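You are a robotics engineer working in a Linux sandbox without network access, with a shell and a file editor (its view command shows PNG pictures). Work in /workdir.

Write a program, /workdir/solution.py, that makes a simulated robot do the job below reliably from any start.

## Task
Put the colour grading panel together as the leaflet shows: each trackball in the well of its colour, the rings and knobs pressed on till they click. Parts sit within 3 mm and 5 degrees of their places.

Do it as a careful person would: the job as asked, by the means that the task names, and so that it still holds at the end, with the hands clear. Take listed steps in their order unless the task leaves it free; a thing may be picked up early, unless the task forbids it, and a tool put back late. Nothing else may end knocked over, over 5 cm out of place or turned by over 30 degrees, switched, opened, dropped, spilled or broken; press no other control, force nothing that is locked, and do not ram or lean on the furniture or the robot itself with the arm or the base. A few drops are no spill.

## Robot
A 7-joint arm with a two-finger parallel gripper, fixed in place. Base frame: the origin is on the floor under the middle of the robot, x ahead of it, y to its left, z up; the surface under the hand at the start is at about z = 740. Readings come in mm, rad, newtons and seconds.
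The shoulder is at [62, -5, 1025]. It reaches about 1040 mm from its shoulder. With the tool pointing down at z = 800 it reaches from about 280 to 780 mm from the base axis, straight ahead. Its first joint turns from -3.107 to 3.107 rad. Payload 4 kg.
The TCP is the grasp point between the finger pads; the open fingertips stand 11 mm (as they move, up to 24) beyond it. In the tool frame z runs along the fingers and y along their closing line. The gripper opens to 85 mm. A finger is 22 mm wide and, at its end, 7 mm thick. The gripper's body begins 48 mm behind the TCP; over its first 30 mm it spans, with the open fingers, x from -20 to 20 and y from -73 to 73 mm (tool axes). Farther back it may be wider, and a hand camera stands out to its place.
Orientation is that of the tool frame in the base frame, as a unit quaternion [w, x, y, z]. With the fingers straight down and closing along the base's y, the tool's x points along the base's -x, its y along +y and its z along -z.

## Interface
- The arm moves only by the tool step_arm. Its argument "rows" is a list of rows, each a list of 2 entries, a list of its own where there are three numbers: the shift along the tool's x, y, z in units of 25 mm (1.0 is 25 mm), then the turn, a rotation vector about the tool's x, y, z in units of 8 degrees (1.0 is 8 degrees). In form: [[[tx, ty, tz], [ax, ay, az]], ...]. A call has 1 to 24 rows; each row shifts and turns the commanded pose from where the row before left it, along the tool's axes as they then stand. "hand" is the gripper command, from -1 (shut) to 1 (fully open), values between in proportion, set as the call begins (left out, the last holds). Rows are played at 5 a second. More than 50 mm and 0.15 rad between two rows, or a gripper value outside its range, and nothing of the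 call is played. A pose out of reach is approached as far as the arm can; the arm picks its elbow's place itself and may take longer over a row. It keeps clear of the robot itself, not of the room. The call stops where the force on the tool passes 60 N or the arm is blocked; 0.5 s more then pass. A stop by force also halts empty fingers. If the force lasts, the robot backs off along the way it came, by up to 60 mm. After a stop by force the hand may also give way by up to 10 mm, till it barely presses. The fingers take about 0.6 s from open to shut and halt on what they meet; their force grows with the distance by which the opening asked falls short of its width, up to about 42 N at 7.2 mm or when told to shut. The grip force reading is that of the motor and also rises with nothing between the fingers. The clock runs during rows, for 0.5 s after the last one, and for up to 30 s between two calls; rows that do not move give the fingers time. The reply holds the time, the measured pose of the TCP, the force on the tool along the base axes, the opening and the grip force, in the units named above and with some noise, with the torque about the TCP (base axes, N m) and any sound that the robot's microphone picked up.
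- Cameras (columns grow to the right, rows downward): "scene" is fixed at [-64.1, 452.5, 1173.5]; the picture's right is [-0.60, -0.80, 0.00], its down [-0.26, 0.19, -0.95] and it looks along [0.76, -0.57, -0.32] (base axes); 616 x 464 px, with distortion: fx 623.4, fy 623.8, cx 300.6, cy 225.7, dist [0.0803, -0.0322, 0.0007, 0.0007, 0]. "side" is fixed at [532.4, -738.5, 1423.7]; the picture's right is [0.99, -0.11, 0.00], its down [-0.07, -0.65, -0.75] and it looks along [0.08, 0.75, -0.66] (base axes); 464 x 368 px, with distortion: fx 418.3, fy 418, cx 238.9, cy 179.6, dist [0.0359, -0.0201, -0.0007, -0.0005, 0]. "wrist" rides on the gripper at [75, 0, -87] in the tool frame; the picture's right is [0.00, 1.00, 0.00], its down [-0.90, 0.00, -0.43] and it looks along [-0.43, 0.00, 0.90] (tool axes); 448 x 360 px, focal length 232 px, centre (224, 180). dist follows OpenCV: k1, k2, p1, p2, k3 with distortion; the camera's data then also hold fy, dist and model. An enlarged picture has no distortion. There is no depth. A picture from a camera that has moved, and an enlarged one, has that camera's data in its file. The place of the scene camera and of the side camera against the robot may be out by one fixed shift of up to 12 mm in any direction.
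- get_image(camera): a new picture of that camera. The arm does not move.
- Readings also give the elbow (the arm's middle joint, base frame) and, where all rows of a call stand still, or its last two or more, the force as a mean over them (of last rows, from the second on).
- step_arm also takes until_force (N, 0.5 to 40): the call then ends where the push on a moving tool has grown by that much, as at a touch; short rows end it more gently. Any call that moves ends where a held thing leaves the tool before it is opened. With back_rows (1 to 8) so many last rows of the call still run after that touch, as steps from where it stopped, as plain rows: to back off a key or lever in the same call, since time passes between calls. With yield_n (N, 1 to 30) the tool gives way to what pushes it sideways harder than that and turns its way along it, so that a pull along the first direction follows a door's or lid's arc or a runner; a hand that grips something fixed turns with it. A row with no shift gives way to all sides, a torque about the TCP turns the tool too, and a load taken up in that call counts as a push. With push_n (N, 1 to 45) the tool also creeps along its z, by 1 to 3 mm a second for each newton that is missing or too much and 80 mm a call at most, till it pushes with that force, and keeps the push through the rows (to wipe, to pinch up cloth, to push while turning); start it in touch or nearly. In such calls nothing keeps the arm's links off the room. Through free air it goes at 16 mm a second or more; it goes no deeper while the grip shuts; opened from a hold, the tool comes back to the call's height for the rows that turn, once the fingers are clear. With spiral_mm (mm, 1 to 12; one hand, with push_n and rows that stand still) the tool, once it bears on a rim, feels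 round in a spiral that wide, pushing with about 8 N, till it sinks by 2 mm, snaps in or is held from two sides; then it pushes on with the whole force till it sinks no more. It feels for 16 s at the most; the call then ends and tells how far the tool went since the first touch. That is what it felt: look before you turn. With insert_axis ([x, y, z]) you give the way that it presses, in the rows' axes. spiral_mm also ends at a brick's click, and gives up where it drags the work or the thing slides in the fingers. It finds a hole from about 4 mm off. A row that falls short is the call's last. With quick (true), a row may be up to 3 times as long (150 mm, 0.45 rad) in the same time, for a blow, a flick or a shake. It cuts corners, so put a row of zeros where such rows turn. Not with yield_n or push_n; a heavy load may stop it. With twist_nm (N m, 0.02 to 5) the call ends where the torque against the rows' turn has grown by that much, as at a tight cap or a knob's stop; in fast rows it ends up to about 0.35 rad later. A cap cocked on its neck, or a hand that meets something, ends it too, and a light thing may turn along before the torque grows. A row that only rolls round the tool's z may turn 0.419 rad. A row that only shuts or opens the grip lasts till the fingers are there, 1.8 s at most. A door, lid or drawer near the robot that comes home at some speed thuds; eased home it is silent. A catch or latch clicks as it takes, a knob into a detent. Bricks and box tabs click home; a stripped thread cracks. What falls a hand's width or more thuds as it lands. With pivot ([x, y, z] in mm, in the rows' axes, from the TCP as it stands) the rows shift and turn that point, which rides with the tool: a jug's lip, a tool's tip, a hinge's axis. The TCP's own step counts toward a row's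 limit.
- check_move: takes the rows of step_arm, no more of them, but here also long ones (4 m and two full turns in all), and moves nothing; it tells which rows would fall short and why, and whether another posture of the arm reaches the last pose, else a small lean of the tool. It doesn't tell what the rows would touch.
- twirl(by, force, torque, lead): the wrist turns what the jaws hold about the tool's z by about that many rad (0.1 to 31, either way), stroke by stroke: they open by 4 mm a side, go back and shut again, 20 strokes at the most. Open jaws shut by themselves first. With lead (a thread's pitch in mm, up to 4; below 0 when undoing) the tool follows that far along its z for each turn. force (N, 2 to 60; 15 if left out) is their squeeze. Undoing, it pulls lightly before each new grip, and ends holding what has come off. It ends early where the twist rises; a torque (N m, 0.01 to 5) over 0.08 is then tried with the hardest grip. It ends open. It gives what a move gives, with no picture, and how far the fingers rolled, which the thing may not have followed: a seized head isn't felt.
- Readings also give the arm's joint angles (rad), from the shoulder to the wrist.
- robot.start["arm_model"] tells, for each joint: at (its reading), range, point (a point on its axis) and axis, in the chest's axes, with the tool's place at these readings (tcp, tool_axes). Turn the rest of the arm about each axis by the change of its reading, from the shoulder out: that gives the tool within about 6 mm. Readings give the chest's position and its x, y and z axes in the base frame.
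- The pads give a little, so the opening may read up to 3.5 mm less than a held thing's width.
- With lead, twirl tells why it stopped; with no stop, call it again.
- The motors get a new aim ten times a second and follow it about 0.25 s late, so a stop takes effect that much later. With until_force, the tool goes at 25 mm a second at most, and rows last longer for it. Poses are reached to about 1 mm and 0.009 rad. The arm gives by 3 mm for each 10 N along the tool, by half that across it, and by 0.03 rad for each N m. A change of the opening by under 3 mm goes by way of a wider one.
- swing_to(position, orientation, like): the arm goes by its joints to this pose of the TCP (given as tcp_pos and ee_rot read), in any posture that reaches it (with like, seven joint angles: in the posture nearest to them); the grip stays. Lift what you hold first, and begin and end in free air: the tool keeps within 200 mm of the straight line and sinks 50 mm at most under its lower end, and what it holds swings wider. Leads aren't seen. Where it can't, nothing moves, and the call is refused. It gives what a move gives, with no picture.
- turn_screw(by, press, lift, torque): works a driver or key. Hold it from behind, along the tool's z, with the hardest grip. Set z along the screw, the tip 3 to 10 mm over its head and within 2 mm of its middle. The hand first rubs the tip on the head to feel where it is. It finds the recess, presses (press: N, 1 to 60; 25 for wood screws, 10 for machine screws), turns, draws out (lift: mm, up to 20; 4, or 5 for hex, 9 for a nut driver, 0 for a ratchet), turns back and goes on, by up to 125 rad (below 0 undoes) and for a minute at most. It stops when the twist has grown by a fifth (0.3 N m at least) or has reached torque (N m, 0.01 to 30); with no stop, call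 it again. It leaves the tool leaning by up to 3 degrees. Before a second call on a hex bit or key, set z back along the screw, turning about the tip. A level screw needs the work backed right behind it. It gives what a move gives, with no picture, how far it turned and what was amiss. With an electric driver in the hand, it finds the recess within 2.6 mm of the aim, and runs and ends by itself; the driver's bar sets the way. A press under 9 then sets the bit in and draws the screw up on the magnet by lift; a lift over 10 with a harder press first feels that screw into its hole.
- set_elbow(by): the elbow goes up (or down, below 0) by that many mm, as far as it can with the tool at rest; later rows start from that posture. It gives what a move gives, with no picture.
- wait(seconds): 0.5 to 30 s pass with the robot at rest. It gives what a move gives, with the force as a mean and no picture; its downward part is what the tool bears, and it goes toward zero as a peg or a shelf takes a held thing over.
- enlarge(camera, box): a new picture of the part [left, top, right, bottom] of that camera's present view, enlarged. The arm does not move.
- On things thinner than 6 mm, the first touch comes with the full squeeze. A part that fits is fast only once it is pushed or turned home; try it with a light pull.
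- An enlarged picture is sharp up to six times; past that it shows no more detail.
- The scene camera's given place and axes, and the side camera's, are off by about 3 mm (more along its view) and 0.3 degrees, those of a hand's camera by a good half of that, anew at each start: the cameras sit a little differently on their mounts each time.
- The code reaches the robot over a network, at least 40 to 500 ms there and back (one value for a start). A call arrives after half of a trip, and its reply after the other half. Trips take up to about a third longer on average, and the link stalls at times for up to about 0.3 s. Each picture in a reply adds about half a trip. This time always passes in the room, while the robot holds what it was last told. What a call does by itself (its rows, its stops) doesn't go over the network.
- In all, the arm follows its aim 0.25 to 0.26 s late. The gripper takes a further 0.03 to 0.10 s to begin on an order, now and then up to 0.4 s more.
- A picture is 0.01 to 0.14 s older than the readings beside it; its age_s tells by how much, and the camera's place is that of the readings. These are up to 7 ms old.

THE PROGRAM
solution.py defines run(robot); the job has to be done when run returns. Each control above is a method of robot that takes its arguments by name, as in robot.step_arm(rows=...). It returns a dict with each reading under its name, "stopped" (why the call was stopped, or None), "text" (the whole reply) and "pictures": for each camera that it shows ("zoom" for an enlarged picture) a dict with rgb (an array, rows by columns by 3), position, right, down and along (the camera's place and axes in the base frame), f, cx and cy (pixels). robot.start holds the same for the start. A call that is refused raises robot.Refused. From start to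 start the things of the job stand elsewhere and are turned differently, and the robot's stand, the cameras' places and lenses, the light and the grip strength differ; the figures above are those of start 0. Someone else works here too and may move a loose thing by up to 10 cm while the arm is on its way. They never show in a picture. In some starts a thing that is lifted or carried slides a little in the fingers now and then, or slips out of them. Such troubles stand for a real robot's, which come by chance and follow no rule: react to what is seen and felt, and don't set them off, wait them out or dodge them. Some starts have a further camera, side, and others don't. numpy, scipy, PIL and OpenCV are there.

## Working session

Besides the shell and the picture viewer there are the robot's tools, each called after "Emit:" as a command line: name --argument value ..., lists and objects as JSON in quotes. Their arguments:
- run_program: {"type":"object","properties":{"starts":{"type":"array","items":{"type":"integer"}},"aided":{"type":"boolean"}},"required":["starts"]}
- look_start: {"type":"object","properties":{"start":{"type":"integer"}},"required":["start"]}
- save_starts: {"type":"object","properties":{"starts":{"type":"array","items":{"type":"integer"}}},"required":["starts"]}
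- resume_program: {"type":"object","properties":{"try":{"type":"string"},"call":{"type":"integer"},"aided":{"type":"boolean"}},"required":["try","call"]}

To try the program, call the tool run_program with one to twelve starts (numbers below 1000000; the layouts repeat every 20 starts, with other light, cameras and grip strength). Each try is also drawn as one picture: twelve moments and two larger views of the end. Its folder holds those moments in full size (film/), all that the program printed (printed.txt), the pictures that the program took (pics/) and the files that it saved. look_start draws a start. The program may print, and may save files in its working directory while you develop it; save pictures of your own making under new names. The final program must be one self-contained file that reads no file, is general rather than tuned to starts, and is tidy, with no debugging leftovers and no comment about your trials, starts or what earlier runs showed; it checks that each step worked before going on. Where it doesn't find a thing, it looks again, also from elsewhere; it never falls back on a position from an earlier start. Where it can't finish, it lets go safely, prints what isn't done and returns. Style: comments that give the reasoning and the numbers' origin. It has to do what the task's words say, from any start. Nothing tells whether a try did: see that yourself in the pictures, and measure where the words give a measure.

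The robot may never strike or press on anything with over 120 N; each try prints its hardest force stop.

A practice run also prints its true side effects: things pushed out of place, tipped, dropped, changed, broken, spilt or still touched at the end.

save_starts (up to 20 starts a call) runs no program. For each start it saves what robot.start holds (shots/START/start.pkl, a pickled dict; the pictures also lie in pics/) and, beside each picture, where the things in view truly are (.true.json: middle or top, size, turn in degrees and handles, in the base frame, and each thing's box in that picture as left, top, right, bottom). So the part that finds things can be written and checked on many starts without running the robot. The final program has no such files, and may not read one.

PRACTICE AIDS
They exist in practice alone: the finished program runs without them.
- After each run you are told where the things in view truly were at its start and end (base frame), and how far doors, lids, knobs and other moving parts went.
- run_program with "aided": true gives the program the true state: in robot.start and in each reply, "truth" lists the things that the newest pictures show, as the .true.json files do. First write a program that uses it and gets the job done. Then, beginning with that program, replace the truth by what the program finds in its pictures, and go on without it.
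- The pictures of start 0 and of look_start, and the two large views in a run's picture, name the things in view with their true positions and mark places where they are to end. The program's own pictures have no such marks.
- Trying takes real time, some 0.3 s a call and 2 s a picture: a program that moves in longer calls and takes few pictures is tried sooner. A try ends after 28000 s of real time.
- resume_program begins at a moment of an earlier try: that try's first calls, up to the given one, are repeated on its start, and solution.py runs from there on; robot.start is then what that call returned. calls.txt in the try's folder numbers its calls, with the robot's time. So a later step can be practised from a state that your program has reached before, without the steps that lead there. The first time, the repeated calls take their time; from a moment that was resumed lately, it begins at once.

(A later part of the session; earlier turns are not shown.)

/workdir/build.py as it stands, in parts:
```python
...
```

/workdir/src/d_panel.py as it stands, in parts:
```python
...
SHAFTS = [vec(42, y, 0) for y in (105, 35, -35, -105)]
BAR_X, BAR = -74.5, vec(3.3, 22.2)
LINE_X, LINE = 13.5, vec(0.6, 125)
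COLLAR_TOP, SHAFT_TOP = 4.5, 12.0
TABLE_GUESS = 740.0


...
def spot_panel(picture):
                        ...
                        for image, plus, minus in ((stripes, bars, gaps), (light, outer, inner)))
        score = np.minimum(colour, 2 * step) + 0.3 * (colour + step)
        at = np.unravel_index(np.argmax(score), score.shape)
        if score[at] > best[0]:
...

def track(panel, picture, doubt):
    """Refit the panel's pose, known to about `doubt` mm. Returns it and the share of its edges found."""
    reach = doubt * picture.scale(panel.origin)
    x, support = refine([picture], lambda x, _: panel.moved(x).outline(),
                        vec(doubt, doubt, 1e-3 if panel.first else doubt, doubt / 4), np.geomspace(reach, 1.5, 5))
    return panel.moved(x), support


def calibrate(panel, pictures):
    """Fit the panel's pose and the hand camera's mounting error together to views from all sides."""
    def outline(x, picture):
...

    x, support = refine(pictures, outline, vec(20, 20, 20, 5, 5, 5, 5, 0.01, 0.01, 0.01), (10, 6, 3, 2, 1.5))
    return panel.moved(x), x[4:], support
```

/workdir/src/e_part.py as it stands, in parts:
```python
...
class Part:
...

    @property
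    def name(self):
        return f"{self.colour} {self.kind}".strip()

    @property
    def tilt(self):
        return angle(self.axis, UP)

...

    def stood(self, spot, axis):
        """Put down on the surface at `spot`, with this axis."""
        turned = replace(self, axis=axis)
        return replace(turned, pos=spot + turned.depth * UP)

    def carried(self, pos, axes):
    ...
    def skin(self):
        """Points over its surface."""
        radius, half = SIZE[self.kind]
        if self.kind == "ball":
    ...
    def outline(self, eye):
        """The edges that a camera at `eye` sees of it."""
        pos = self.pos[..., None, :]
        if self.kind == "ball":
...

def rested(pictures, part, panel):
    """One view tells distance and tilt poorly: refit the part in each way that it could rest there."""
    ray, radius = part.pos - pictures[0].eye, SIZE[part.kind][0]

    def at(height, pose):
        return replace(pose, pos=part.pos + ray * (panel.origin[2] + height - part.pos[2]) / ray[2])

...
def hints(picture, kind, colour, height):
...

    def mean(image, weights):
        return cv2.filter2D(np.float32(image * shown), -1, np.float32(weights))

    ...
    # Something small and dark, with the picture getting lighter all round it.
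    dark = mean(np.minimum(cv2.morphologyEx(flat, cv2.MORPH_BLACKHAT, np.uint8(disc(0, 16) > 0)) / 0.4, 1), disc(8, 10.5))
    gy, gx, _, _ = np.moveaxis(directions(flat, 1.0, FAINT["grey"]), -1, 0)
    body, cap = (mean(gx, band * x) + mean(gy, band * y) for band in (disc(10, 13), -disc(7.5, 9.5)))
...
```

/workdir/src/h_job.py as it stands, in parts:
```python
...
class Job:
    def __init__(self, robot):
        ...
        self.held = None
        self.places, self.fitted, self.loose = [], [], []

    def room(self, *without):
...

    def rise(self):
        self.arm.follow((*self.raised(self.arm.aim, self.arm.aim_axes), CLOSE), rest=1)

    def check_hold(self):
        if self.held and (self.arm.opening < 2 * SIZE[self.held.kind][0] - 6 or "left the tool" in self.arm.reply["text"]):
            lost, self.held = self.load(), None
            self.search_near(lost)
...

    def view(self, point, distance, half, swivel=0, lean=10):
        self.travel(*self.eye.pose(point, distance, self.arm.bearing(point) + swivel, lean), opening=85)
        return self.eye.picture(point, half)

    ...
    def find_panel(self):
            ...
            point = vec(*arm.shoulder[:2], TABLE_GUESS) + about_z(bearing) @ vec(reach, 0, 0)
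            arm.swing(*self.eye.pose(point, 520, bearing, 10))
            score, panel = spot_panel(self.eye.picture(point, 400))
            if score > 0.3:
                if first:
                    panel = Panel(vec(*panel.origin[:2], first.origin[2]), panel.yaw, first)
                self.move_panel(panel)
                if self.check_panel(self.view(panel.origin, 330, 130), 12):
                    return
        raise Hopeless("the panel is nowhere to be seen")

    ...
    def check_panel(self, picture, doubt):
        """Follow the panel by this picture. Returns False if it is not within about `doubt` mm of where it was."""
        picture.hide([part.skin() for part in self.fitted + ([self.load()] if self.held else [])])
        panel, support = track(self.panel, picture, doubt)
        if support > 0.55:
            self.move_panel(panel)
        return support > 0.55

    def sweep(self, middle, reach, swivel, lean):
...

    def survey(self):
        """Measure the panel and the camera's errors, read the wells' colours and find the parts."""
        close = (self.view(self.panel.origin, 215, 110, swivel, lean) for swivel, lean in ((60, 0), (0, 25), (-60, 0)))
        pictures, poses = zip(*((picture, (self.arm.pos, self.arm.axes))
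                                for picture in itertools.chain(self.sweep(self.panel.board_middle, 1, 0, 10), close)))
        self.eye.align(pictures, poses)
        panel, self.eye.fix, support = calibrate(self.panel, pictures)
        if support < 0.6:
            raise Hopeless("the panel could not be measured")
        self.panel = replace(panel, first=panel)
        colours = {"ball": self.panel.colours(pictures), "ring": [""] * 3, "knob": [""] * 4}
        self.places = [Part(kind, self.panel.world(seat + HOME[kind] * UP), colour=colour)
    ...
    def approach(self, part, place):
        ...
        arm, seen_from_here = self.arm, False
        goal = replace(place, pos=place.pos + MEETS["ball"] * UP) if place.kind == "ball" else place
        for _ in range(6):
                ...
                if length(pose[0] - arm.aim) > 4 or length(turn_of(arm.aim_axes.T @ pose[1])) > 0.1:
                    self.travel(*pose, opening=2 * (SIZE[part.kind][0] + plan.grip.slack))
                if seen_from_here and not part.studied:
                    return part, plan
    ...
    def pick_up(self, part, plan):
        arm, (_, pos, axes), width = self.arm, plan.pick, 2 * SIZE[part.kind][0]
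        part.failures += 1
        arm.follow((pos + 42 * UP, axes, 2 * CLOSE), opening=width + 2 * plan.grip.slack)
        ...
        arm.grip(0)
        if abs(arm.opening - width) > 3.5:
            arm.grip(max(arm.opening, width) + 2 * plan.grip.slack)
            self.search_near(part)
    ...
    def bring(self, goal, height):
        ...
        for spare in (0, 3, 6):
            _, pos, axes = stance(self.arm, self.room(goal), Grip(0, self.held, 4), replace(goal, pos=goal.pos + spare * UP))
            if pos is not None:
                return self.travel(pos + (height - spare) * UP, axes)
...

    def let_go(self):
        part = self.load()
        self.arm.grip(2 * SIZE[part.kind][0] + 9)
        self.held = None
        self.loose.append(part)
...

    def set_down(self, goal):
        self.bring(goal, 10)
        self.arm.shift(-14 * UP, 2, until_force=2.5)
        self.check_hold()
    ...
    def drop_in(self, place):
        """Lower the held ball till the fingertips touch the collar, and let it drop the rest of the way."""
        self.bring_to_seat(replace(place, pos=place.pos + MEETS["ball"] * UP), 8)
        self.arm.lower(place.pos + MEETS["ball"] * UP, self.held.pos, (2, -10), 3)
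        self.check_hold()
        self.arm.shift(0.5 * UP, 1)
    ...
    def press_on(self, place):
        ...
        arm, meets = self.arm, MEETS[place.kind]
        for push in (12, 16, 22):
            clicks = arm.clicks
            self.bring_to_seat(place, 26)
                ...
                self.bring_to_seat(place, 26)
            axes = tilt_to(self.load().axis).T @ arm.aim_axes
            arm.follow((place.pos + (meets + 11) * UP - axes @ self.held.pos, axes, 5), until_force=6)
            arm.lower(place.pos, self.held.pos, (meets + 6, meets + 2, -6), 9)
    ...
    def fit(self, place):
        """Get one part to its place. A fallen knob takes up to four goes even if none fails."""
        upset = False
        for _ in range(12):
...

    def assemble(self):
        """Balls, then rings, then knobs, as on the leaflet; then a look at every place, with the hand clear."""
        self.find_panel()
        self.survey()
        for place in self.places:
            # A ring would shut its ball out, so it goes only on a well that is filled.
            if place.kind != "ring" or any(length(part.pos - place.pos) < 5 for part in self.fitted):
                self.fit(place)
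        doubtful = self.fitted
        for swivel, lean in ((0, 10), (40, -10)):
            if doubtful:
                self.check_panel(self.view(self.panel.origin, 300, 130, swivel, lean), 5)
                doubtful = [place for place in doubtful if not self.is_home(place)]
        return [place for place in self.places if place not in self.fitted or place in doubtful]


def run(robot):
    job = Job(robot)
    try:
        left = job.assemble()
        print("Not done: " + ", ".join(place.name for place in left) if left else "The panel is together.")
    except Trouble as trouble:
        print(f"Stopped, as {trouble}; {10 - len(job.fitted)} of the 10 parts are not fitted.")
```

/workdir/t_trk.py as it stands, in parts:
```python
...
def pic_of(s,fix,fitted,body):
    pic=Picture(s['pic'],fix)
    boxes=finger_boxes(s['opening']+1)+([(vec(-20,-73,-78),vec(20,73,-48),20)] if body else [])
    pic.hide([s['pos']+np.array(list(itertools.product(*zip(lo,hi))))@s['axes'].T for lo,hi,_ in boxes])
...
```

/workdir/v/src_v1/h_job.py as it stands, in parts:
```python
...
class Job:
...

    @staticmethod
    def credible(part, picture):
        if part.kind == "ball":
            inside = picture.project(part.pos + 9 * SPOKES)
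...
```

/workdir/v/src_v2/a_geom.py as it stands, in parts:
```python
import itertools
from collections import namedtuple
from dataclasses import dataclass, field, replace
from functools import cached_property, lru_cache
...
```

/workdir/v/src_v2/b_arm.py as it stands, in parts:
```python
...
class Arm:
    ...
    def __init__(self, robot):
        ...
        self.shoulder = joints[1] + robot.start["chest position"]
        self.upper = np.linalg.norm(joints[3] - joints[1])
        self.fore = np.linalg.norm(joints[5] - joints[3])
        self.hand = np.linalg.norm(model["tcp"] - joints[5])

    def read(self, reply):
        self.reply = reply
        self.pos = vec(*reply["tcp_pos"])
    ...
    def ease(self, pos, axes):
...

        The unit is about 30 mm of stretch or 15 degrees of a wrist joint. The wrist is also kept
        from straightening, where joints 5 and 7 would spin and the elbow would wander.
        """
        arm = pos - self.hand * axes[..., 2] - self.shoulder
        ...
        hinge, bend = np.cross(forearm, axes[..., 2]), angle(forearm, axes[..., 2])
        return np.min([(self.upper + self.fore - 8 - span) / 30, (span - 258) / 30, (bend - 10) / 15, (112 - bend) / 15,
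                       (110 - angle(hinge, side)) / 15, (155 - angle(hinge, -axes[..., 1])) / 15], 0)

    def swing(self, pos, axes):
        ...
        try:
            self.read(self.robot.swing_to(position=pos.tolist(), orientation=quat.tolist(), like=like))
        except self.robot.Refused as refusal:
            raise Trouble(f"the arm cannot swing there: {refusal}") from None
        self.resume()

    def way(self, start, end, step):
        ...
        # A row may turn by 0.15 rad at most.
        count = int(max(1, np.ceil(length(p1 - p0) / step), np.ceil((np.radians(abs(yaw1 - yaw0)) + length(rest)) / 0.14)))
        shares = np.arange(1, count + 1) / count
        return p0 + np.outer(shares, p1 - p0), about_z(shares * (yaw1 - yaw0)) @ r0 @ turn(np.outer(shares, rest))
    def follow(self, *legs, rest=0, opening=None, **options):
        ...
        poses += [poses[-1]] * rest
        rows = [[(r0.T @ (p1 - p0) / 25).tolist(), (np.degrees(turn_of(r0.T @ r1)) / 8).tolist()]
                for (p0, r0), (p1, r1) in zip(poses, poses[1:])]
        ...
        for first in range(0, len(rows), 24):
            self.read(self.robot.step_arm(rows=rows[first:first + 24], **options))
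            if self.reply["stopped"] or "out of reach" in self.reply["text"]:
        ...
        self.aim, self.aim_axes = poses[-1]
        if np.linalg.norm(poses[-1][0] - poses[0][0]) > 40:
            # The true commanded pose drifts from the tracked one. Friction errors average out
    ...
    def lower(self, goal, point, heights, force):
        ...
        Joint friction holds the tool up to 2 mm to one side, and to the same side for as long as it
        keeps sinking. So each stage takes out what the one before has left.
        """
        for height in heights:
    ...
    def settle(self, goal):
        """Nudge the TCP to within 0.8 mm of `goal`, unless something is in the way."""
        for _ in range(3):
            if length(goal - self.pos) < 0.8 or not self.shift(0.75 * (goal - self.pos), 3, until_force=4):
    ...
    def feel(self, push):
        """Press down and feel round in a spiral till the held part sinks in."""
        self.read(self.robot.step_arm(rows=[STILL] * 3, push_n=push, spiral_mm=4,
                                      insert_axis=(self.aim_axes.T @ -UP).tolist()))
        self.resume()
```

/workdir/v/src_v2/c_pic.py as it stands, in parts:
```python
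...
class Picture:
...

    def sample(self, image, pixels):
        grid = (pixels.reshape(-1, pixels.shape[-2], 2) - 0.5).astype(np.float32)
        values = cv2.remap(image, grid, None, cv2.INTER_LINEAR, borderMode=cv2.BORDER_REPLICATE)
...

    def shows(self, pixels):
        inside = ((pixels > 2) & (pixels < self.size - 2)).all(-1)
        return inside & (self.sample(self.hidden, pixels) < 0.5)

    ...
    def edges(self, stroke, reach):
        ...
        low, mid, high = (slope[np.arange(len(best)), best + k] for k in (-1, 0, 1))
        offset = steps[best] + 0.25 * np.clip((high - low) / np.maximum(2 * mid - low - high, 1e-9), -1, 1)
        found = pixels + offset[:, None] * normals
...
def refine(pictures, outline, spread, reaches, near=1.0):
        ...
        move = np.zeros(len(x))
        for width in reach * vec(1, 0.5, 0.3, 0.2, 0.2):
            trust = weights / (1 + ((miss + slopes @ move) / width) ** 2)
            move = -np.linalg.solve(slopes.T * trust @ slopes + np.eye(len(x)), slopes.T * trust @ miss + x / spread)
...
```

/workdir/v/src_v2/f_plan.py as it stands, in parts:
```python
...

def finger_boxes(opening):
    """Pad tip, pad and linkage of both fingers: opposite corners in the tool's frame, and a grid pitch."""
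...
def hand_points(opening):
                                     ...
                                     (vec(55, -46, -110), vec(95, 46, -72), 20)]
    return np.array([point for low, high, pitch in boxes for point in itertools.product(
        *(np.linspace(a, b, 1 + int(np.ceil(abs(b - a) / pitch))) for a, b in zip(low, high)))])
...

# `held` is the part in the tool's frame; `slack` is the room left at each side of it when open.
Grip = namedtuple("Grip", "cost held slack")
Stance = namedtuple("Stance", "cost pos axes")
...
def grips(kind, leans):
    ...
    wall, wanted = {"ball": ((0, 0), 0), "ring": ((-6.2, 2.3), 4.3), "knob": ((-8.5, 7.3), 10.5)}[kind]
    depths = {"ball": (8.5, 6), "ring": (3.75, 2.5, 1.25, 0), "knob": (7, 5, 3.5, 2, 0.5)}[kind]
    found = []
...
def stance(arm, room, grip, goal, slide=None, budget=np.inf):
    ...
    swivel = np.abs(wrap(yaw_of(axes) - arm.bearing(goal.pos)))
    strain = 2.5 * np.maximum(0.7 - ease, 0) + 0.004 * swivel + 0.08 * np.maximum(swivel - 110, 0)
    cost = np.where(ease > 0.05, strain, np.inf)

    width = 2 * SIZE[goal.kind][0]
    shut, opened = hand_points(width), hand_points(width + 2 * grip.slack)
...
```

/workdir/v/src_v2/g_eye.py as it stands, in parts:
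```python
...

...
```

View /workdir/v/a.png

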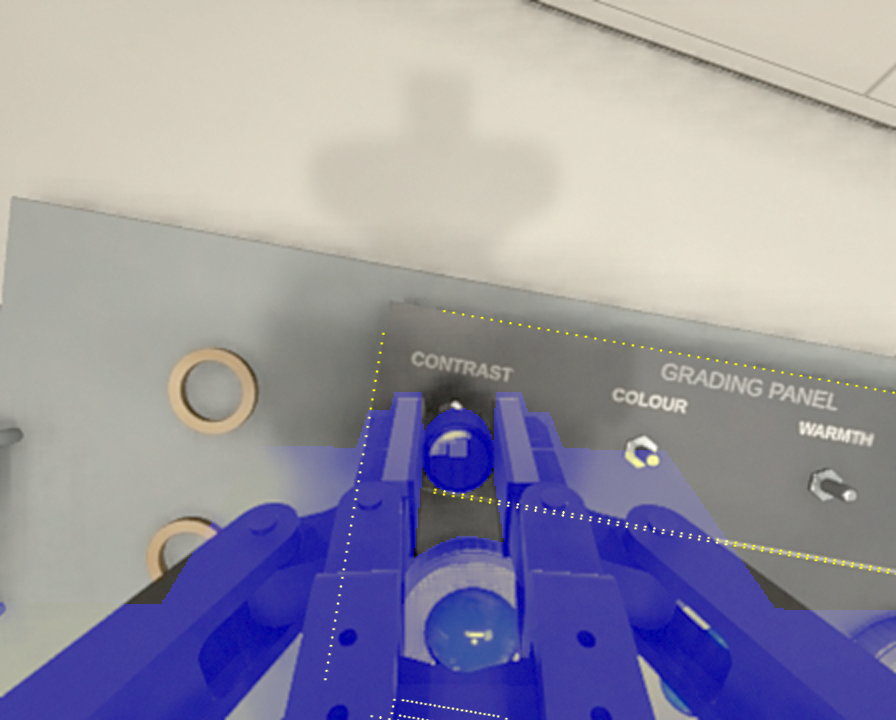

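```bash
cd /workdir && python - <<'EOF'
def rep(old,new):
    global s
    assert s.count(old)==1,(s.count(old),old); s=s.replace(old,new)
p='src/d_panel.py'; s=open(p).read()
old=s[s.index("def track(panel, picture, doubt):"):s.index("def calibrate(panel, pictures):")]
rep(old,'''def track(panel, picture, doubt):
    """Refit the panel's pose, known to about `doubt` mm. Returns it and the share of its edges found."""
    (near, near_support), (far, far_support) = (
        refine([picture], lambda x, _: panel.moved(x).outline(), vec(mm, mm, 1e-3 if panel.first else mm, mm / 4),
               np.geomspace(max(mm * picture.scale(panel.origin), 1.5), 1.5, 5)) for mm in (1, doubt))
    # In the hand's shadow a wide search can take the panel's foot for its top edge, so it must win clearly.
    return (panel.moved(far), far_support) if far_support > near_support + 0.15 else (panel.moved(near), near_support)


''')
open(p,'w').write(s)
p='src/f_plan.py'; s=open(p).read()
old=s[s.index("def finger_boxes(opening):"):s.index("    return np.array([point for low, high, pitch in boxes")]
rep(old,'''def gripper_boxes(opening):
    """Both fingers' tip, pad and linkage, and the body: opposite corners in the tool's frame, and a grid pitch."""
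    gap, tip = opening / 2, tip_reach(opening)
    finger = (11, 7, tip - 10, tip, 3.7), (11, 13, tip - 37, tip - 10, 7), (19, 30, -48, tip - 37, 13)
    return [(vec(-wide, side * gap, back), vec(wide, side * (gap + thick), front), pitch) for side in (-1, 1)
            for wide, thick, back, front, pitch in finger] + [(vec(-20, -73, -78), vec(20, 73, -48), 20)]


@lru_cache(None)
def hand_points(opening):
    """Points over the gripper, the wrist behind it and the camera."""
    boxes = gripper_boxes(opening) + [(vec(-42, -45, -260), vec(42, 45, -78), 30),
                                      (vec(55, -46, -110), vec(95, 46, -72), 20)]
''')
open(p,'w').write(s)
p='src/g_eye.py'; s=open(p).read()
rep("finger_boxes","gripper_boxes"); open(p,'w').write(s)
p='src/h_job.py'; s=open(p).read()
rep('''        if support > 0.55:
            self.move_panel(panel)
        return support > 0.55
''','''        if support > 0.5:
            self.move_panel(panel)
        return support > 0.5
''')
open(p,'w').write(s)
EOF
sed -i 's/finger_boxes(s\[.opening.\]+1)+.*/gripper_boxes(s["opening"]+1)/' t_trk.py
cat > t_trk2.py <<'EOF'
from t_trk import *
rng=np.random.default_rng(0); R={}
for key,s,P,fix,fitted,cur in cases():
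    pic=pic_of(s,fix,fitted,1)
    for shift in (0,2,4,8,30):
        a=rng.uniform(0,6.28); W=P.moved(vec(shift*np.cos(a),shift*np.sin(a),0,shift*0.15*rng.normal()))
        Q,sup=track(W,pic,5); e=length(Q.world(P.local(cur.pos))-cur.pos)
        R.setdefault(shift,[]).append('rejected' if sup<=0.5 else 'good' if e<1 else 'off<3' if e<3 else 'wrong')
for k,v in R.items(): print(k,{x:v.count(x) for x in set(v)})
EOF
OMP_NUM_THREADS=1 python t_trk2.py
```

```text
0 {'good': 244}
2 {'rejected': 2, 'wrong': 1, 'good': 238, 'off<3': 3}
4 {'wrong': 51, 'rejected': 7, 'good': 181, 'off<3': 5}
8 {'wrong': 67, 'rejected': 48, 'good': 127, 'off<3': 2}
30 {'rejected': 215, 'wrong': 29}
```

```bash
cd /workdir && python - <<'EOF'
def rep(old,new):
    global s
    assert s.count(old)==1,(s.count(old),old); s=s.replace(old,new)
p='src/d_panel.py'; s=open(p).read()
rep('''    # In the hand's shadow a wide search can take the panel's foot for its top edge, so it must win clearly.
    return (panel.moved(far), far_support) if far_support > near_support + 0.15 else (panel.moved(near), near_support)
''','''    # In the hand's shadow a wide search can take the panel's foot for its top edge, so it has to halve the misses.
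    if 1 - far_support < (1 - near_support) / 2:
        return panel.moved(far), far_support
    return panel.moved(near), near_support
''')
open(p,'w').write(s)
EOF
OMP_NUM_THREADS=1 python t_trk2.py; cat runs/007_start0/log.txt | cut -c1-160 | head -40; grep -n -i "handle\|pull" runs/00[56]_start0/log.txt | head -20 | cut -c1-200
```

```text
0 {'good': 244}
2 {'rejected': 4, 'off<3': 1, 'good': 239}
4 {'rejected': 11, 'off<3': 2, 'good': 216, 'wrong': 15}
8 {'rejected': 55, 'off<3': 1, 'good': 136, 'wrong': 52}
30 {'rejected': 218, 'wrong': 26}
 34.7 [688.7, -310.2, 837.6] err [-2.3  0.8 -0.4] [-0.2 -0.   0.2] F [0.4, -0.3, -1.6] M [0.0, -0.06, 0.0] w 85.4 0.2  
 38.1 [689.7, -311.1, 838.1] err [-1.3 -0.1  0.1] [-0.3 -0.1  0.2] F [-0.5, 0.3, 0.0] M [-0.02, -0.02, 0.0] w 85.4 0.1  
 41.6 [690.6, -310.0, 837.9] err [-0.4  1.  -0.1] [ 0.  -0.1  0.1] F [0.3, -0.4, -0.7] M [-0.01, 0.0, -0.02] w 85.4 0.1  
at ring 48.0 [690.4, -310.8, 771.0] err [-0.6  0.2 -1. ] [ 0.1 -0.2 -0.1] F [-0.4, 0.2, -0.2] M [-0.01, 0.02, 0.01] w 74.1 0.0  
grip 49.8 [690.5, -310.5, 771.2] err [-0.5  0.5 -0.8] [ 0.1 -0.2 -0.1] F [0.2, -0.8, -1.0] M [0.01, 0.04, -0.01] w 57.5 41.6  {'mean force': [-0.08, -0.06, 0.33
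('trackball ring', [691.0, -311.0, 758.0], 0, [751.0, 765.0])
lift 51.4 [690.2, -310.6, 773.4] err [-0.8  0.4 -1.6] [ 0.1 -0.2 -0.1] F [0.6, 0.4, -0.1] M [0.02, 0.0, 0.01] w 57.5 41.7  
pull 53.2 [693.1, -312.1, 773.9] err [0. 0. 0.] [ 0.2  0.1 -0.2] F [-0.6, -0.3, -0.3] M [-0.01, 0.03, 0.02] w 57.5 41.7 stopped in row 4: the force on the tool 
('trackball ring', [693.0, -312.0, 760.0], 1, [753.0, 767.0])
up 56.3 [692.6, -312.3, 786.0] err [0. 0. 0.] [ 0.1 -0.1  0.2] F [-3.3, 1.6, -3.5] M [0.02, -0.01, -0.01] w 57.5 41.1 stopped in row 9: the force on the tool ch
('trackball ring', [692.0, -312.0, 771.0], 18, [753.0, 790.0])
runs/005_start0/log.txt:42:handle 28.5 [660.3, -309.4, 838.7] [-0.11 -0.23 -6.65] F [-0.7, 0.0, 1.1] M [-0.03, 0.01, -0.02] w 0.1 33.3 None {}
runs/006_start0/log.txt:6:handle 18.5 [659.8, -308.7, 803.5] err [0. 0. 0.] [0.  0.3 0.1] F [0.7, -1.2, 0.7] M [0.01, 0.0, -0.02] w 0.0 33.6 stopped in row 9: the force on the tool changed by as much 
```

```bash
cd /workdir && cp -r src v/src_v3 && python - <<'EOF'
def edit(path,pairs):
    s=open(path).read()
    for old,new in pairs:
        assert s.count(old)==1,(path,s.count(old),old); s=s.replace(old,new)
    open(path,'w').write(s)

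edit('src/a_geom.py',[('''import itertools
from collections import namedtuple
''','''"""Put the colour grading panel together: trackballs, then rings, then knobs, as the leaflet shows.

All measuring is done with the hand camera, by fitting wire models of the panel and the parts to the
edges in enlarged pictures. For each part a grip is chosen that leaves the hand room both where the
part lies and where it goes; a fallen knob is stood up first. A ball counts as done when its colour
shows in its well, a ring or knob when it has clicked at the right depth. After any trouble the hand
is emptied and the part is looked for anew.

Lengths are in mm, forces in N and angles in degrees, but rotation vectors in radians.
"""
import itertools
from collections import namedtuple
from contextlib import suppress
''')])

edit('src/b_arm.py',[
('''        The unit is about 30 mm of stretch or 15 degrees of a wrist joint. The wrist is also kept
        from straightening, where joints 5 and 7 would spin and the elbow would wander.
''','''        The unit is 30 mm of stretch or 15 degrees of a wrist joint; the bounds lie a little inside the
        joints' ranges. The wrist is also kept from straightening, where joints 5 and 7 would spin.
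'''),
('''        return np.min([(self.upper + self.fore - 8 - span) / 30, (span - 258) / 30, (bend - 10) / 15, (112 - bend) / 15,
                       (110 - angle(hinge, side)) / 15, (155 - angle(hinge, -axes[..., 1])) / 15], 0)
''','''        stretch = np.minimum(self.upper + self.fore - 8 - span, span - 258)
        wrist = np.min([bend - 10, 112 - bend, 110 - angle(hinge, side), 155 - angle(hinge, -axes[..., 1])], 0)
        return np.minimum(stretch / 30, wrist / 15)
'''),
('''        count = int(max(1, np.ceil(length(p1 - p0) / step), np.ceil((np.radians(abs(yaw1 - yaw0)) + length(rest)) / 0.14)))
''','''        count = int(np.ceil(max(1, length(p1 - p0) / step, (np.radians(abs(yaw1 - yaw0)) + length(rest)) / 0.14)))
'''),
('''        rows = [[(r0.T''','''        # step_arm counts in units of 25 mm and 8 degrees, and takes 24 rows a call.
        rows = [[(r0.T'''),
('''        if np.linalg.norm(poses[-1][0] - poses[0][0]) > 40:''','''        if length(poses[-1][0] - poses[0][0]) > 40:'''),
('''        self.upper = np.linalg.norm(joints[3] - joints[1])
        self.fore = np.linalg.norm(joints[5] - joints[3])
        self.hand = np.linalg.norm(model["tcp"] - joints[5])
''','''        self.upper, self.fore = length(joints[3] - joints[1]), length(joints[5] - joints[3])
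        self.hand = length(model["tcp"] - joints[5])
'''),
('''    def read(self, reply):
''','''    def call(self, control, **arguments):
        try:
            return getattr(self.robot, control)(**arguments)
        except self.robot.Refused as refusal:
            raise Trouble(f"{control} was refused ({refusal})") from None

    def read(self, reply):
'''),
('''        try:
            self.read(self.robot.swing_to(position=pos.tolist(), orientation=quat.tolist(), like=like))
        except self.robot.Refused as refusal:
            raise Trouble(f"the arm cannot swing there: {refusal}") from None
''','''        self.read(self.call("swing_to", position=pos.tolist(), orientation=quat.tolist(), like=like))
'''),
('''self.read(self.robot.step_arm(rows=rows[first:first + 24], **options))''','''self.read(self.call("step_arm", rows=rows[first:first + 24], **options))'''),
('''        """Press down and feel round in a spiral till the held part sinks in."""
        self.read(self.robot.step_arm(rows=[STILL] * 3, push_n=push, spiral_mm=4,
                                      insert_axis=(self.aim_axes.T @ -UP).tolist()))
''','''        """Press down and feel round till the held part sinks in; the spiral finds a hole from 4 mm off."""
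        down = (self.aim_axes.T @ -UP).tolist()
        self.read(self.call("step_arm", rows=[STILL] * 3, push_n=push, spiral_mm=4, insert_axis=down))
'''),
('''        """Nudge the TCP to within 0.8 mm of `goal`, unless something is in the way."""
''','''        """Nudge the TCP to within 0.8 mm of `goal`, about the best the arm does, unless something is in the way."""
'''),
])

edit('src/g_eye.py',[
('''        self.robot, self.arm = robot, arm
''','''        self.arm = arm
'''),
('''        self.offset = vec(*np.linalg.lstsq(terms, given, rcond=None)[0][3:], 0)
        for picture in pictures:
            picture.data["position"] = picture.data["position"] - self.offset
''','''        offset = vec(*np.linalg.lstsq(terms, given, rcond=None)[0][3:], 0)
        self.offset = self.offset + offset
        for picture in pictures:
            picture.data["position"] = picture.data["position"] - offset
'''),
('''        ray = vec(-np.sin(0.2), 0, np.cos(0.2))
''','''        # The camera looks 0.44 rad inward, at the fingers; along a ray at 0.2 rad the view is free.
        ray = vec(-np.sin(0.2), 0, np.cos(0.2))
'''),
('''        reply = self.robot.enlarge(camera="wrist", box=''','''        reply = arm.call("enlarge", camera="wrist", box='''),
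])

edit('src/h_job.py',[
('''        if self.held and (self.arm.opening < 2 * SIZE[self.held.kind][0] - 6 or "left the tool" in self.arm.reply["text"]):
''','''        """The pads give by 3.5 mm at most, so fingers that are 6 mm too close together are empty."""
        arm = self.arm
        if self.held and (arm.opening < self.held.width - 6 or "left the tool" in arm.reply["text"]):
'''),
('''            arm.swing(*self.eye.pose(point, 520, bearing, 10))
            score, panel = spot_panel(self.eye.picture(point, 400))
            if score > 0.3:
                if first:
                    panel = Panel(vec(*panel.origin[:2], first.origin[2]), panel.yaw, first)
                self.move_panel(panel)
                if self.check_panel(self.view(panel.origin, 330, 130), 12):
                    return
''','''            with suppress(Trouble):
                arm.swing(*self.eye.pose(point, 520, bearing, 10))
                score, panel = spot_panel(self.eye.picture(point, 400))
                if score < 0.3:
                    continue
                self.move_panel(Panel(vec(*panel.origin[:2], first.origin[2]), panel.yaw, first) if first else panel)
                if self.check_panel(self.view(panel.origin, 330, 130), 12):
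                    return
'''),
('''    def survey(self):
        """Measure the panel and the camera's errors, read the wells' colours and find the parts."""
        close = (self.view(self.panel.origin, 215, 110, swivel, lean) for swivel, lean in ((60, 0), (0, 25), (-60, 0)))
        pictures, poses = zip(*((picture, (self.arm.pos, self.arm.axes))
                                for picture in itertools.chain(self.sweep(self.panel.board_middle, 1, 0, 10), close)))
        self.eye.align(pictures, poses)
        panel, self.eye.fix, support = calibrate(self.panel, pictures)
        if support < 0.6:
            raise Hopeless("the panel could not be measured")
        self.panel = replace(panel, first=panel)
''','''    def survey(self, swivel):
        """Measure the panel and the camera's errors, read the wells' colours and find the parts."""
        # Views turned far against each other tell the camera's errors from the panel's place.
        views = itertools.chain(self.sweep(self.panel.board_middle, 1, swivel, 10), (
            self.view(self.panel.origin, 215, 110, *slant) for slant in ((60, 0), (swivel, 25), (-60, 0))))
        pictures, poses = zip(*((picture, (self.arm.pos, self.arm.axes)) for picture in views))
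        self.eye.align(pictures, poses)
        panel, fix, support = calibrate(self.panel, pictures)
        if support < 0.6:
            raise Trouble("the pictures of the panel do not agree")
        self.panel, self.eye.fix = replace(panel, first=panel), fix
'''),
('''                    self.travel(*pose, opening=2 * (SIZE[part.kind][0] + plan.grip.slack))
''','''                    self.travel(*pose, opening=part.width + 2 * plan.grip.slack)
'''),
('''        arm, (_, pos, axes), width = self.arm, plan.pick, 2 * SIZE[part.kind][0]
''','''        """Lower the fingers round the part, minding any touch, grip it and lift it clear."""
        arm, (_, pos, axes), width = self.arm, plan.pick, part.width
'''),
('''            _, pos, axes = stance(self.arm, self.room(goal), Grip(0, self.held, 4), replace(goal, pos=goal.pos + spare * UP))
''','''            _, pos, axes = stance(self.arm, self.room(goal), Grip(0, self.held, 4), goal.lifted(spare))
'''),
('''replace(place, pos=place.pos + MEETS["ball"] * UP) if place.kind == "ball" else place''','''place.lifted(MEETS["ball"]) if place.kind == "ball" else place'''),
('''        self.bring_to_seat(replace(place, pos=place.pos + MEETS["ball"] * UP), 8)
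        self.arm.lower(place.pos + MEETS["ball"] * UP, self.held.pos, (2, -10), 3)
''','''        release = place.lifted(MEETS["ball"])
        self.bring_to_seat(release, 8)
        self.arm.lower(release.pos, self.held.pos, (2, -10), 3)
'''),
('''        self.arm.grip(2 * SIZE[part.kind][0] + 9)
''','''        self.arm.grip(part.width + 9)
'''),
('''        for push in (12, 16, 22):
''','''        # A catch takes about 4 N; the harder pushes are for a part that has jammed askew.
        for push in (12, 16, 22):
'''),
('''    def assemble(self):
        """Balls, then rings, then knobs, as on the leaflet; then a look at every place, with the hand clear."""
        self.find_panel()
        self.survey()
        for place in self.places:
            # A ring would shut its ball out, so it goes only on a well that is filled.
            if place.kind != "ring" or any(length(part.pos - place.pos) < 5 for part in self.fitted):
                self.fit(place)
        doubtful = self.fitted
        for swivel, lean in ((0, 10), (40, -10)):
            if doubtful:
                self.check_panel(self.view(self.panel.origin, 300, 130, swivel, lean), 5)
                doubtful = [place for place in doubtful if not self.is_home(place)]
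        return [place for place in self.places if place not in self.fitted or place in doubtful]


def run(robot):
    job = Job(robot)
    try:
        left = job.assemble()
        print("Not done: " + ", ".join(place.name for place in left) if left else "The panel is together.")
    except Trouble as trouble:
        print(f"Stopped, as {trouble}; {10 - len(job.fitted)} of the 10 parts are not fitted.")
''','''    def inspect(self):
        """Look at every fitted part with the hand clear; what two views leave in doubt does not count."""
        doubtful = self.fitted
        for swivel, lean in ((0, 10), (40, -10)):
            if doubtful:
                self.check_panel(self.view(self.panel.origin, 300, 130, swivel, lean), 5)
                doubtful = [place for place in doubtful if not self.is_home(place)]
        self.fitted = [place for place in self.fitted if place not in doubtful]

    def assemble(self):
        """Balls, then rings, then knobs, as on the leaflet."""
        for swivel in (0, 20, -20):
            self.find_panel()
            try:
                self.survey(swivel)
                break
            except Trouble as trouble:
                print(f"Looking again: {trouble}.")
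        for place in self.places:
            # A ring would shut its ball out, so it goes only on a well that is filled.
            if place.kind != "ring" or any(length(part.pos - place.pos) < 5 for part in self.fitted):
                self.fit(place)
        self.inspect()


def run(robot):
    job = Job(robot)
    try:
        job.assemble()
    except Trouble as trouble:
        print(f"Stopping: {trouble}.")
    left = [place.name for place in job.places if place not in job.fitted] if job.places else ["all parts"]
    print(f"Not done: {', '.join(left)}." if left else "The panel is together.")
'''),
])

edit('src/e_part.py',[
('''    @property
    def tilt(self):
''','''    @property
    def width(self):
        return 2 * SIZE[self.kind][0]

    @property
    def tilt(self):
'''),
('''    def stood(self, spot, axis):
''','''    def lifted(self, height):
        return replace(self, pos=self.pos + height * UP)

    def stood(self, spot, axis):
'''),
('''        turned = replace(self, axis=axis)
        return replace(turned, pos=spot + turned.depth * UP)
''','''        turned = replace(self, pos=spot, axis=axis)
        return turned.lifted(turned.depth)
'''),
('''    dark = mean(np.minimum(cv2.morphologyEx(flat, cv2.MORPH_BLACKHAT, np.uint8(disc(0, 16) > 0)) / 0.4, 1), disc(8, 10.5))
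''','''    dips = cv2.morphologyEx(flat, cv2.MORPH_BLACKHAT, np.uint8(disc(0, 16) > 0))
    dark = mean(np.minimum(dips / 0.4, 1), disc(8, 10.5))
'''),
])
edit('src/f_plan.py',[
('''    width = 2 * SIZE[goal.kind][0]
    shut, opened = hand_points(width), hand_points(width + 2 * grip.slack)
''','''    shut, opened = hand_points(goal.width), hand_points(goal.width + 2 * grip.slack)
'''),
])
EOF
python build.py && awk 'length>120{print FILENAME": "FNR": "length}' src/*.py; python - <<'EOF'
import ast,re
s=open('/workdir/solution.py').read(); t=ast.parse(s)
names=[n.name for n in ast.walk(t) if isinstance(n,(ast.FunctionDef,ast.ClassDef))]+[n.id for n in ast.walk(t) if isinstance(n,ast.Name) and isinstance(n.ctx,ast.Store)]+[a.asname or a.name for n in ast.walk(t) if isinstance(n,(ast.Import,ast.ImportFrom)) for a in n.names]+[n.attr for n in ast.walk(t) if isinstance(n,ast.Attribute) and isinstance(n.ctx,ast.Store)]
print([n for n in set(names) if len(re.findall(r'\b'+n+r'\b',s))<2])
for f in ast.walk(t):
    if isinstance(f,ast.FunctionDef):
        st={n.id for n in ast.walk(f) if isinstance(n,ast.Name) and isinstance(n.ctx,ast.Store)}|{a.arg for a in f.args.args}; ld={n.id for n in ast.walk(f) if isinstance(n,ast.Name) and isinstance(n.ctx,ast.Load)}
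        if st-ld-{'_'}: print(f.name,st-ld-{'_'})
EOF
python - <<'EOF'
import pickle
s=pickle.load(open('/workdir/shots/0/start.pkl','rb')); m=s['arm_model']; print(m['range'])
EOF
```

```text
1497 lines
[]
sample {'self'}
[[-3.05433, 3.05433], [-2.19911, 2.19911], [-3.05433, 3.05433], [0.03491, 2.53073], [-3.05433, 3.05433], [-2.04204, 2.04204], [-3.05433, 3.05433]]
```

```bash
cd /workdir && python - <<'EOF'
def edit(path,pairs):
    s=open(path).read()
    for old,new in pairs:
        assert s.count(old)==1,(path,s.count(old),old); s=s.replace(old,new)
    open(path,'w').write(s)
edit('src/b_arm.py',[
('''        keeps sinking. So each stage takes out what the one before has left.
''','''        keeps sinking. So each stage takes out most of what the one before has left. Below height 0
        a touch is due, and short rows make it gentle.
'''),
])
edit('src/c_pic.py',[
('''    def sample(self, image, pixels):
''','''    @staticmethod
    def sample(image, pixels):
'''),
('''    def shows(self, pixels):
''','''    def shows(self, pixels):
        """Which pixels lie inside the picture and are not hidden."""
'''),
('''        offset = steps[best] + 0.25''','''        # A parabola through the three samples at the peak places the edge between them.
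        offset = steps[best] + 0.25'''),
('''        for width in reach * vec(1, 0.5, 0.3, 0.2, 0.2):
''','''        # Least squares with ever narrower Cauchy weights, so that stray edges lose their say.
        for width in reach * vec(1, 0.5, 0.3, 0.2, 0.2):
'''),
])
edit('src/d_panel.py',[
('''BAR_X, BAR = -74.5, vec(3.3, 22.2)
''','''# What is printed on the face, each with its half size: a colour bar at each well, and a dividing line.
BAR_X, BAR = -74.5, vec(3.3, 22.2)
'''),
('''TABLE_GUESS = 740.0
''','''# The table's rough height in the base frame, from the robot's description. The survey measures the true one.
TABLE_GUESS = 740.0
'''),
('''        score = np.minimum(colour, 2 * step) + 0.3 * (colour + step)
''','''        # Both cues must be there: other things are striped, and other things are dark.
        score = np.minimum(colour, 2 * step) + 0.3 * (colour + step)
'''),
('''    x, support = refine(pictures, outline, vec(20, 20, 20, 5, 5, 5, 5, 0.01, 0.01, 0.01), (10, 6, 3, 2, 1.5))
''','''    # The mount is said to be out by about 2 mm and 0.2 degrees; 5 mm and 0.01 rad leave room for that.
    x, support = refine(pictures, outline, vec(20, 20, 20, 5, 5, 5, 5, 0.01, 0.01, 0.01), (10, 6, 3, 2, 1.5))
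'''),
])
edit('src/e_part.py',[
('''        """The edges that a camera at `eye` sees of it."""
''','''        """The edges that a camera at `eye` sees of it; each circle is a measured (radius, height)."""
'''),
('''        """Points over its surface."""
''','''        """Points over its surface, with the top edge chamfered."""
'''),
('''def rested(pictures, part, panel):
    """One view tells distance and tilt poorly: refit the part in each way that it could rest there."""
''','''def rested(pictures, part, panel):
    """One view tells distance and tilt poorly: refit the part in each way that it could rest there.

    That is on the table, the board or the panel, in or on a seat, or leaning from an edge.
    """
'''),
('''    def mean(image, weights):
''','''    # Each filter scores 1 at best. A step of 0.4 in log colour, half as bright again, counts in full.
    def mean(image, weights):
'''),
])
edit('src/f_plan.py',[
('''# `held` is the part in the tool's frame; `slack` is the room left at each side of it when open.
''','''# Costs are in one unit throughout: 1 stands for a quarter of the hold lost, or for only 4 mm of room.
# Under 5 a move is sound; from 25 on it is not made.
# `held` is the part in the tool's frame; `slack` is the room left at each side of it when open.
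'''),
('''    depths = {"ball"''','''    # How far the fingertips may reach past the part's middle, at most: they must stay off what it lies on.
    depths = {"ball"'''),
('''    strain = 2.5 * np.maximum''','''    # Swivelled by more than 110 degrees, the camera would come round toward the arm.
    strain = 2.5 * np.maximum'''),
('''    paths = [(shut, np.zeros(3))]''','''    # The hand needs room when shut, when open on its way down or up, and along the slide.
    paths = [(shut, np.zeros(3))]'''),
])
edit('src/h_job.py',[
('''        self.places, self.fitted, self.loose = [], [], []
''','''        # Where the parts belong, those of these places that are filled, and the parts seen lying about.
        self.places, self.fitted, self.loose = [], [], []
'''),
('''    def rise(self):
''','''    def rise(self):
        """Straight up into free air."""
'''),
('''    def view(self, point, distance, half, swivel=0, lean=10):
''','''    def view(self, point, distance, half, swivel=0, lean=10):
        """A picture of `half` mm round a point, from this distance, with the fingers opened out of the way."""
'''),
('''        """Follow the panel by this picture. Returns False if it is not within about `doubt` mm of where it was."""
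''','''        """Follow the panel by this picture, for up to about `doubt` mm. False if half its edges are not found."""
'''),
('''        if abs(arm.opening - width) > 3.5:
''','''        # The opening may read up to 3.5 mm short, as the pads give.
        if abs(arm.opening - width) > 3.5:
'''),
('''    def let_go(self):
''','''    def let_go(self):
        """Open just enough to clear the part, so as not to brush its neighbours, and rise."""
'''),
('''    def set_down(self, goal):
''','''    def set_down(self, goal):
        """Lower the load till it touches the board; one that leans by less than 45 degrees then stands up."""
'''),
('''            axes = tilt_to(self.load().axis).T @ arm.aim_axes
''','''            # Turn the hand till the part is level, then come down in stages and push 6 mm past home.
            axes = tilt_to(self.load().axis).T @ arm.aim_axes
'''),
('''        """Get one part to its place. A fallen knob takes up to four goes even if none fails."""
''','''        """Get one part to its place. A fallen knob may take four goes even if none fails; twelve are allowed."""
'''),
])
EOF
python build.py && awk 'length>120{print FILENAME": "FNR": "length}' src/*.py; sed -n '/the job$/,$p' solution.py | sed -n '60,215p'
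```

```text
1522 lines
        arrived = arm.follow(*legs, rest=1, opening=opening)
        if not arrived and not arm.reply["stopped"]:
            # The posture has run into a joint's limit. A swing may sag by 50 mm, so it goes that much higher.
            arm.shift(55 * UP, speed)
            arm.swing(end[0] + 55 * UP, axes)
            arrived = arm.follow((pos, axes, CLOSE), rest=1, opening=opening)
        self.check_hold()
        if not arrived:
            raise Trouble(f"the arm did not get there ({arm.reply['stopped'] or 'out of reach'})")

    def rise(self):
        """Straight up into free air."""
        self.arm.follow((*self.raised(self.arm.aim, self.arm.aim_axes), CLOSE), rest=1)

    def check_hold(self):
        """The pads give by 3.5 mm at most, so fingers that are 6 mm too close together are empty."""
        arm = self.arm
        if self.held and (arm.opening < self.held.width - 6 or "left the tool" in arm.reply["text"]):
            lost, self.held = self.load(), None
            self.search_near(lost)
            raise Trouble(f"the {lost.name} slipped out")

    def view(self, point, distance, half, swivel=0, lean=10):
        """A picture of `half` mm round a point, from this distance, with the fingers opened out of the way."""
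        self.travel(*self.eye.pose(point, distance, self.arm.bearing(point) + swivel, lean), opening=85)
        return self.eye.picture(point, half)

    # ------------------------------------------------------------ finding things

    def find_panel(self):
        """Look down on the table from high up, at one bearing after another, till the panel shows."""
        arm, first = self.arm, self.panel and self.panel.first
        ahead = arm.bearing(first.origin) if first else 0.5 * arm.bearing(arm.pos)
        for bearing, reach in itertools.product(ahead + vec(0, 40, -40, 80, -80), (540, 400)):
            point = vec(*arm.shoulder[:2], TABLE_GUESS) + about_z(bearing) @ vec(reach, 0, 0)
            with suppress(Trouble):
                arm.swing(*self.eye.pose(point, 520, bearing, 10))
                score, panel = spot_panel(self.eye.picture(point, 400))
                if score < 0.3:
                    continue
                self.move_panel(Panel(vec(*panel.origin[:2], first.origin[2]), panel.yaw, first) if first else panel)
                if self.check_panel(self.view(panel.origin, 330, 130), 12):
                    return
        raise Hopeless("the panel is nowhere to be seen")

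    def move_panel(self, panel):
        for place in self.places:
            place.pos = panel.world(self.panel.local(place.pos))
        self.panel = panel

    def check_panel(self, picture, doubt):
        """Follow the panel by this picture, for up to about `doubt` mm. False if half its edges are not found."""
        picture.hide([part.skin() for part in self.fitted + ([self.load()] if self.held else [])])
        panel, support = track(self.panel, picture, doubt)
        if support > 0.5:
            self.move_panel(panel)
        return support > 0.5

    def sweep(self, middle, reach, swivel, lean):
        """Six pictures round `middle`. With a `reach` of 1 they cover the board and a hand's width beyond it."""
        board, bearing = self.panel.board, self.arm.bearing
        across = min((board.yaw, board.yaw + 180), key=lambda yaw: abs(wrap(yaw - bearing(board.origin))))
        for x, y in ((-1, 1), (-1, 0), (-1, -1), (1, -1), (1, 0), (1, 1)):
            point = middle + board.axes @ vec(105 * x, 230 * y, 0) * reach
            yield self.view(point, 380, 145 * reach, wrap(across - bearing(point)) + swivel, lean)

    def survey(self, swivel):
        """Measure the panel and the camera's errors, read the wells' colours and find the parts."""
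        # Views turned far against each other tell the camera's errors from the panel's place.
        views = itertools.chain(self.sweep(self.panel.board_middle, 1, swivel, 10), (
            self.view(self.panel.origin, 215, 110, *slant) for slant in ((60, 0), (swivel, 25), (-60, 0))))
        pictures, poses = zip(*((picture, (self.arm.pos, self.arm.axes)) for picture in views))
        self.eye.align(pictures, poses)
        panel, fix, support = calibrate(self.panel, pictures)
        if support < 0.6:
            raise Trouble("the pictures of the panel do not agree")
        self.panel, self.eye.fix = replace(panel, first=panel), fix
        colours = {"ball": self.panel.colours(pictures), "ring": [""] * 3, "knob": [""] * 4}
        self.places = [Part(kind, self.panel.world(seat + HOME[kind] * UP), colour=colour)
                       for kind in ("ball", "ring", "knob") for seat, colour in zip(SEATS[kind], colours[kind])]
        self.note(pictures, [BOARD_Z])

    def note(self, pictures, levels):
        """Add the parts not yet accounted for that these pictures show."""
        for level, place in itertools.product(levels, {place.name: place for place in self.places}.values()):
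            known = self.loose + self.fitted
            missing = sum(p.name == place.name for p in self.places) - sum(p.name == place.name for p in known)
            if missing > 0:
                self.loose += recognise(pictures, self.panel, place.kind, place.colour, missing, known, level)

    def search_near(self, part):
        """Look for a part that has left its place, from straight above and then from the side."""
        count = len(self.loose)
        for swivel, lean, half in ((0, 10, 135), (50, -10, 170)):
            point = vec(*part.pos[:2], self.panel.origin[2] + BOARD_Z)
            self.note([self.view(point, 330, half, swivel, lean)], [BOARD_Z, 0])
            if len(self.loose) > count:
                return

    def choose(self, place):
        """The part to fit at this place. If none is known, look again, from elsewhere and farther round."""
        def rank(part):
            # What has fallen on the panel goes first, as it may be in the way of the others.
            off_panel = (np.abs(self.panel.local(part.pos)[:2]) > PANEL).any()
            return self.room().threaded(part), off_panel, part.failures, length(part.pos - place.pos)

        board = self.panel.board_middle
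        for sweep in ((board, 1, 25, -10), (self.panel.origin, 0.4, 0, 25), (board, 1.4, -25, 10), None):
            parts = [part for part in self.loose if part.name == place.name]
            if parts:
                return min(parts, key=rank)
            if sweep:
                self.note(list(self.sweep(*sweep)), [BOARD_Z, 0])
        raise Hopeless(f"no {place.name} is to be seen")

    def look_at(self, part):
        """Measure a loose part from close by. It may have been moved since it was last seen."""
        pictures = [self.eye.picture(part.pos, SIZE[part.kind][0] + 24)]
        if part.studied and pictures[0].agreement(part.outline(pictures[0].eye), 2) > 0.5:
            return part
        self.loose.remove(part)
        seen = locate(pictures, part, self.panel, 2.5)
        if seen.support < CONVINCING[part.kind] - 0.08 or not coloured(pictures[0], seen):
            seen = next((other for level in (BOARD_Z, 0) for other in recognise(
                pictures, self.panel, part.kind, part.colour, 1, self.loose + self.fitted, level)), None)
        if seen and seen.kind == "knob" and seen.tilt > 30:
            # Only a slanting view shows which end of a fallen knob has the cap.
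            pictures = [self.view(seen.pos, 175, 34, swivel, -20) for swivel in (-45, 45)] + pictures
            seen = locate(pictures, seen, self.panel, 3)
        if not seen or seen.support < 0.35:
            self.search_near(part)
            raise Trouble(f"the {part.name} is no longer where it was")
        self.loose.append(replace(seen, failures=part.failures, studied=len(pictures) > 1))
        return self.loose[-1]

    def look_at_load(self):
        """Measure the held part anew: it may have slid or tipped in the fingers."""
        arm, expected = self.arm, self.load()
        picture = self.eye.picture(expected.pos, SIZE[expected.kind][0] + 12)
        tried = [sharpen([picture], search(picture, expected, spread, seed), (3, 3, 3, 0.2))
                 for seed, spread in enumerate([(1, 1, 0.03), (2.5, 2.5, 0.1), (4, 4, 0.25)])]
        seen = max(tried, key=lambda part: part.support + picture.agreement(part.outline(picture.eye), 1.5))
        if seen.support > 0.3:
            self.held = replace(seen, pos=(seen.pos - arm.pos) @ arm.axes, axis=seen.axis @ arm.axes)

    def is_home(self, place):
        """Whether a picture from here shows the part within the 3 mm and 5 degrees that the job allows."""
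        picture = self.eye.picture(place.pos, SIZE[place.kind][0] + 22)
        if place.kind == "ball":
            # The well centres a ball, so it is enough that its colour shows there.
            return coloured(picture, place)
        seen = sharpen([picture], place, (2, 2, 0.3, 0.05))
        return seen.support > 0.45 and length(seen.pos - place.pos) < 3 and seen.tilt < 5

    # ------------------------------------------------------------ handling
```

```bash
cd /workdir && python build.py dev && cp solution.py v/good_018.py
```

```text
1607 lines
```

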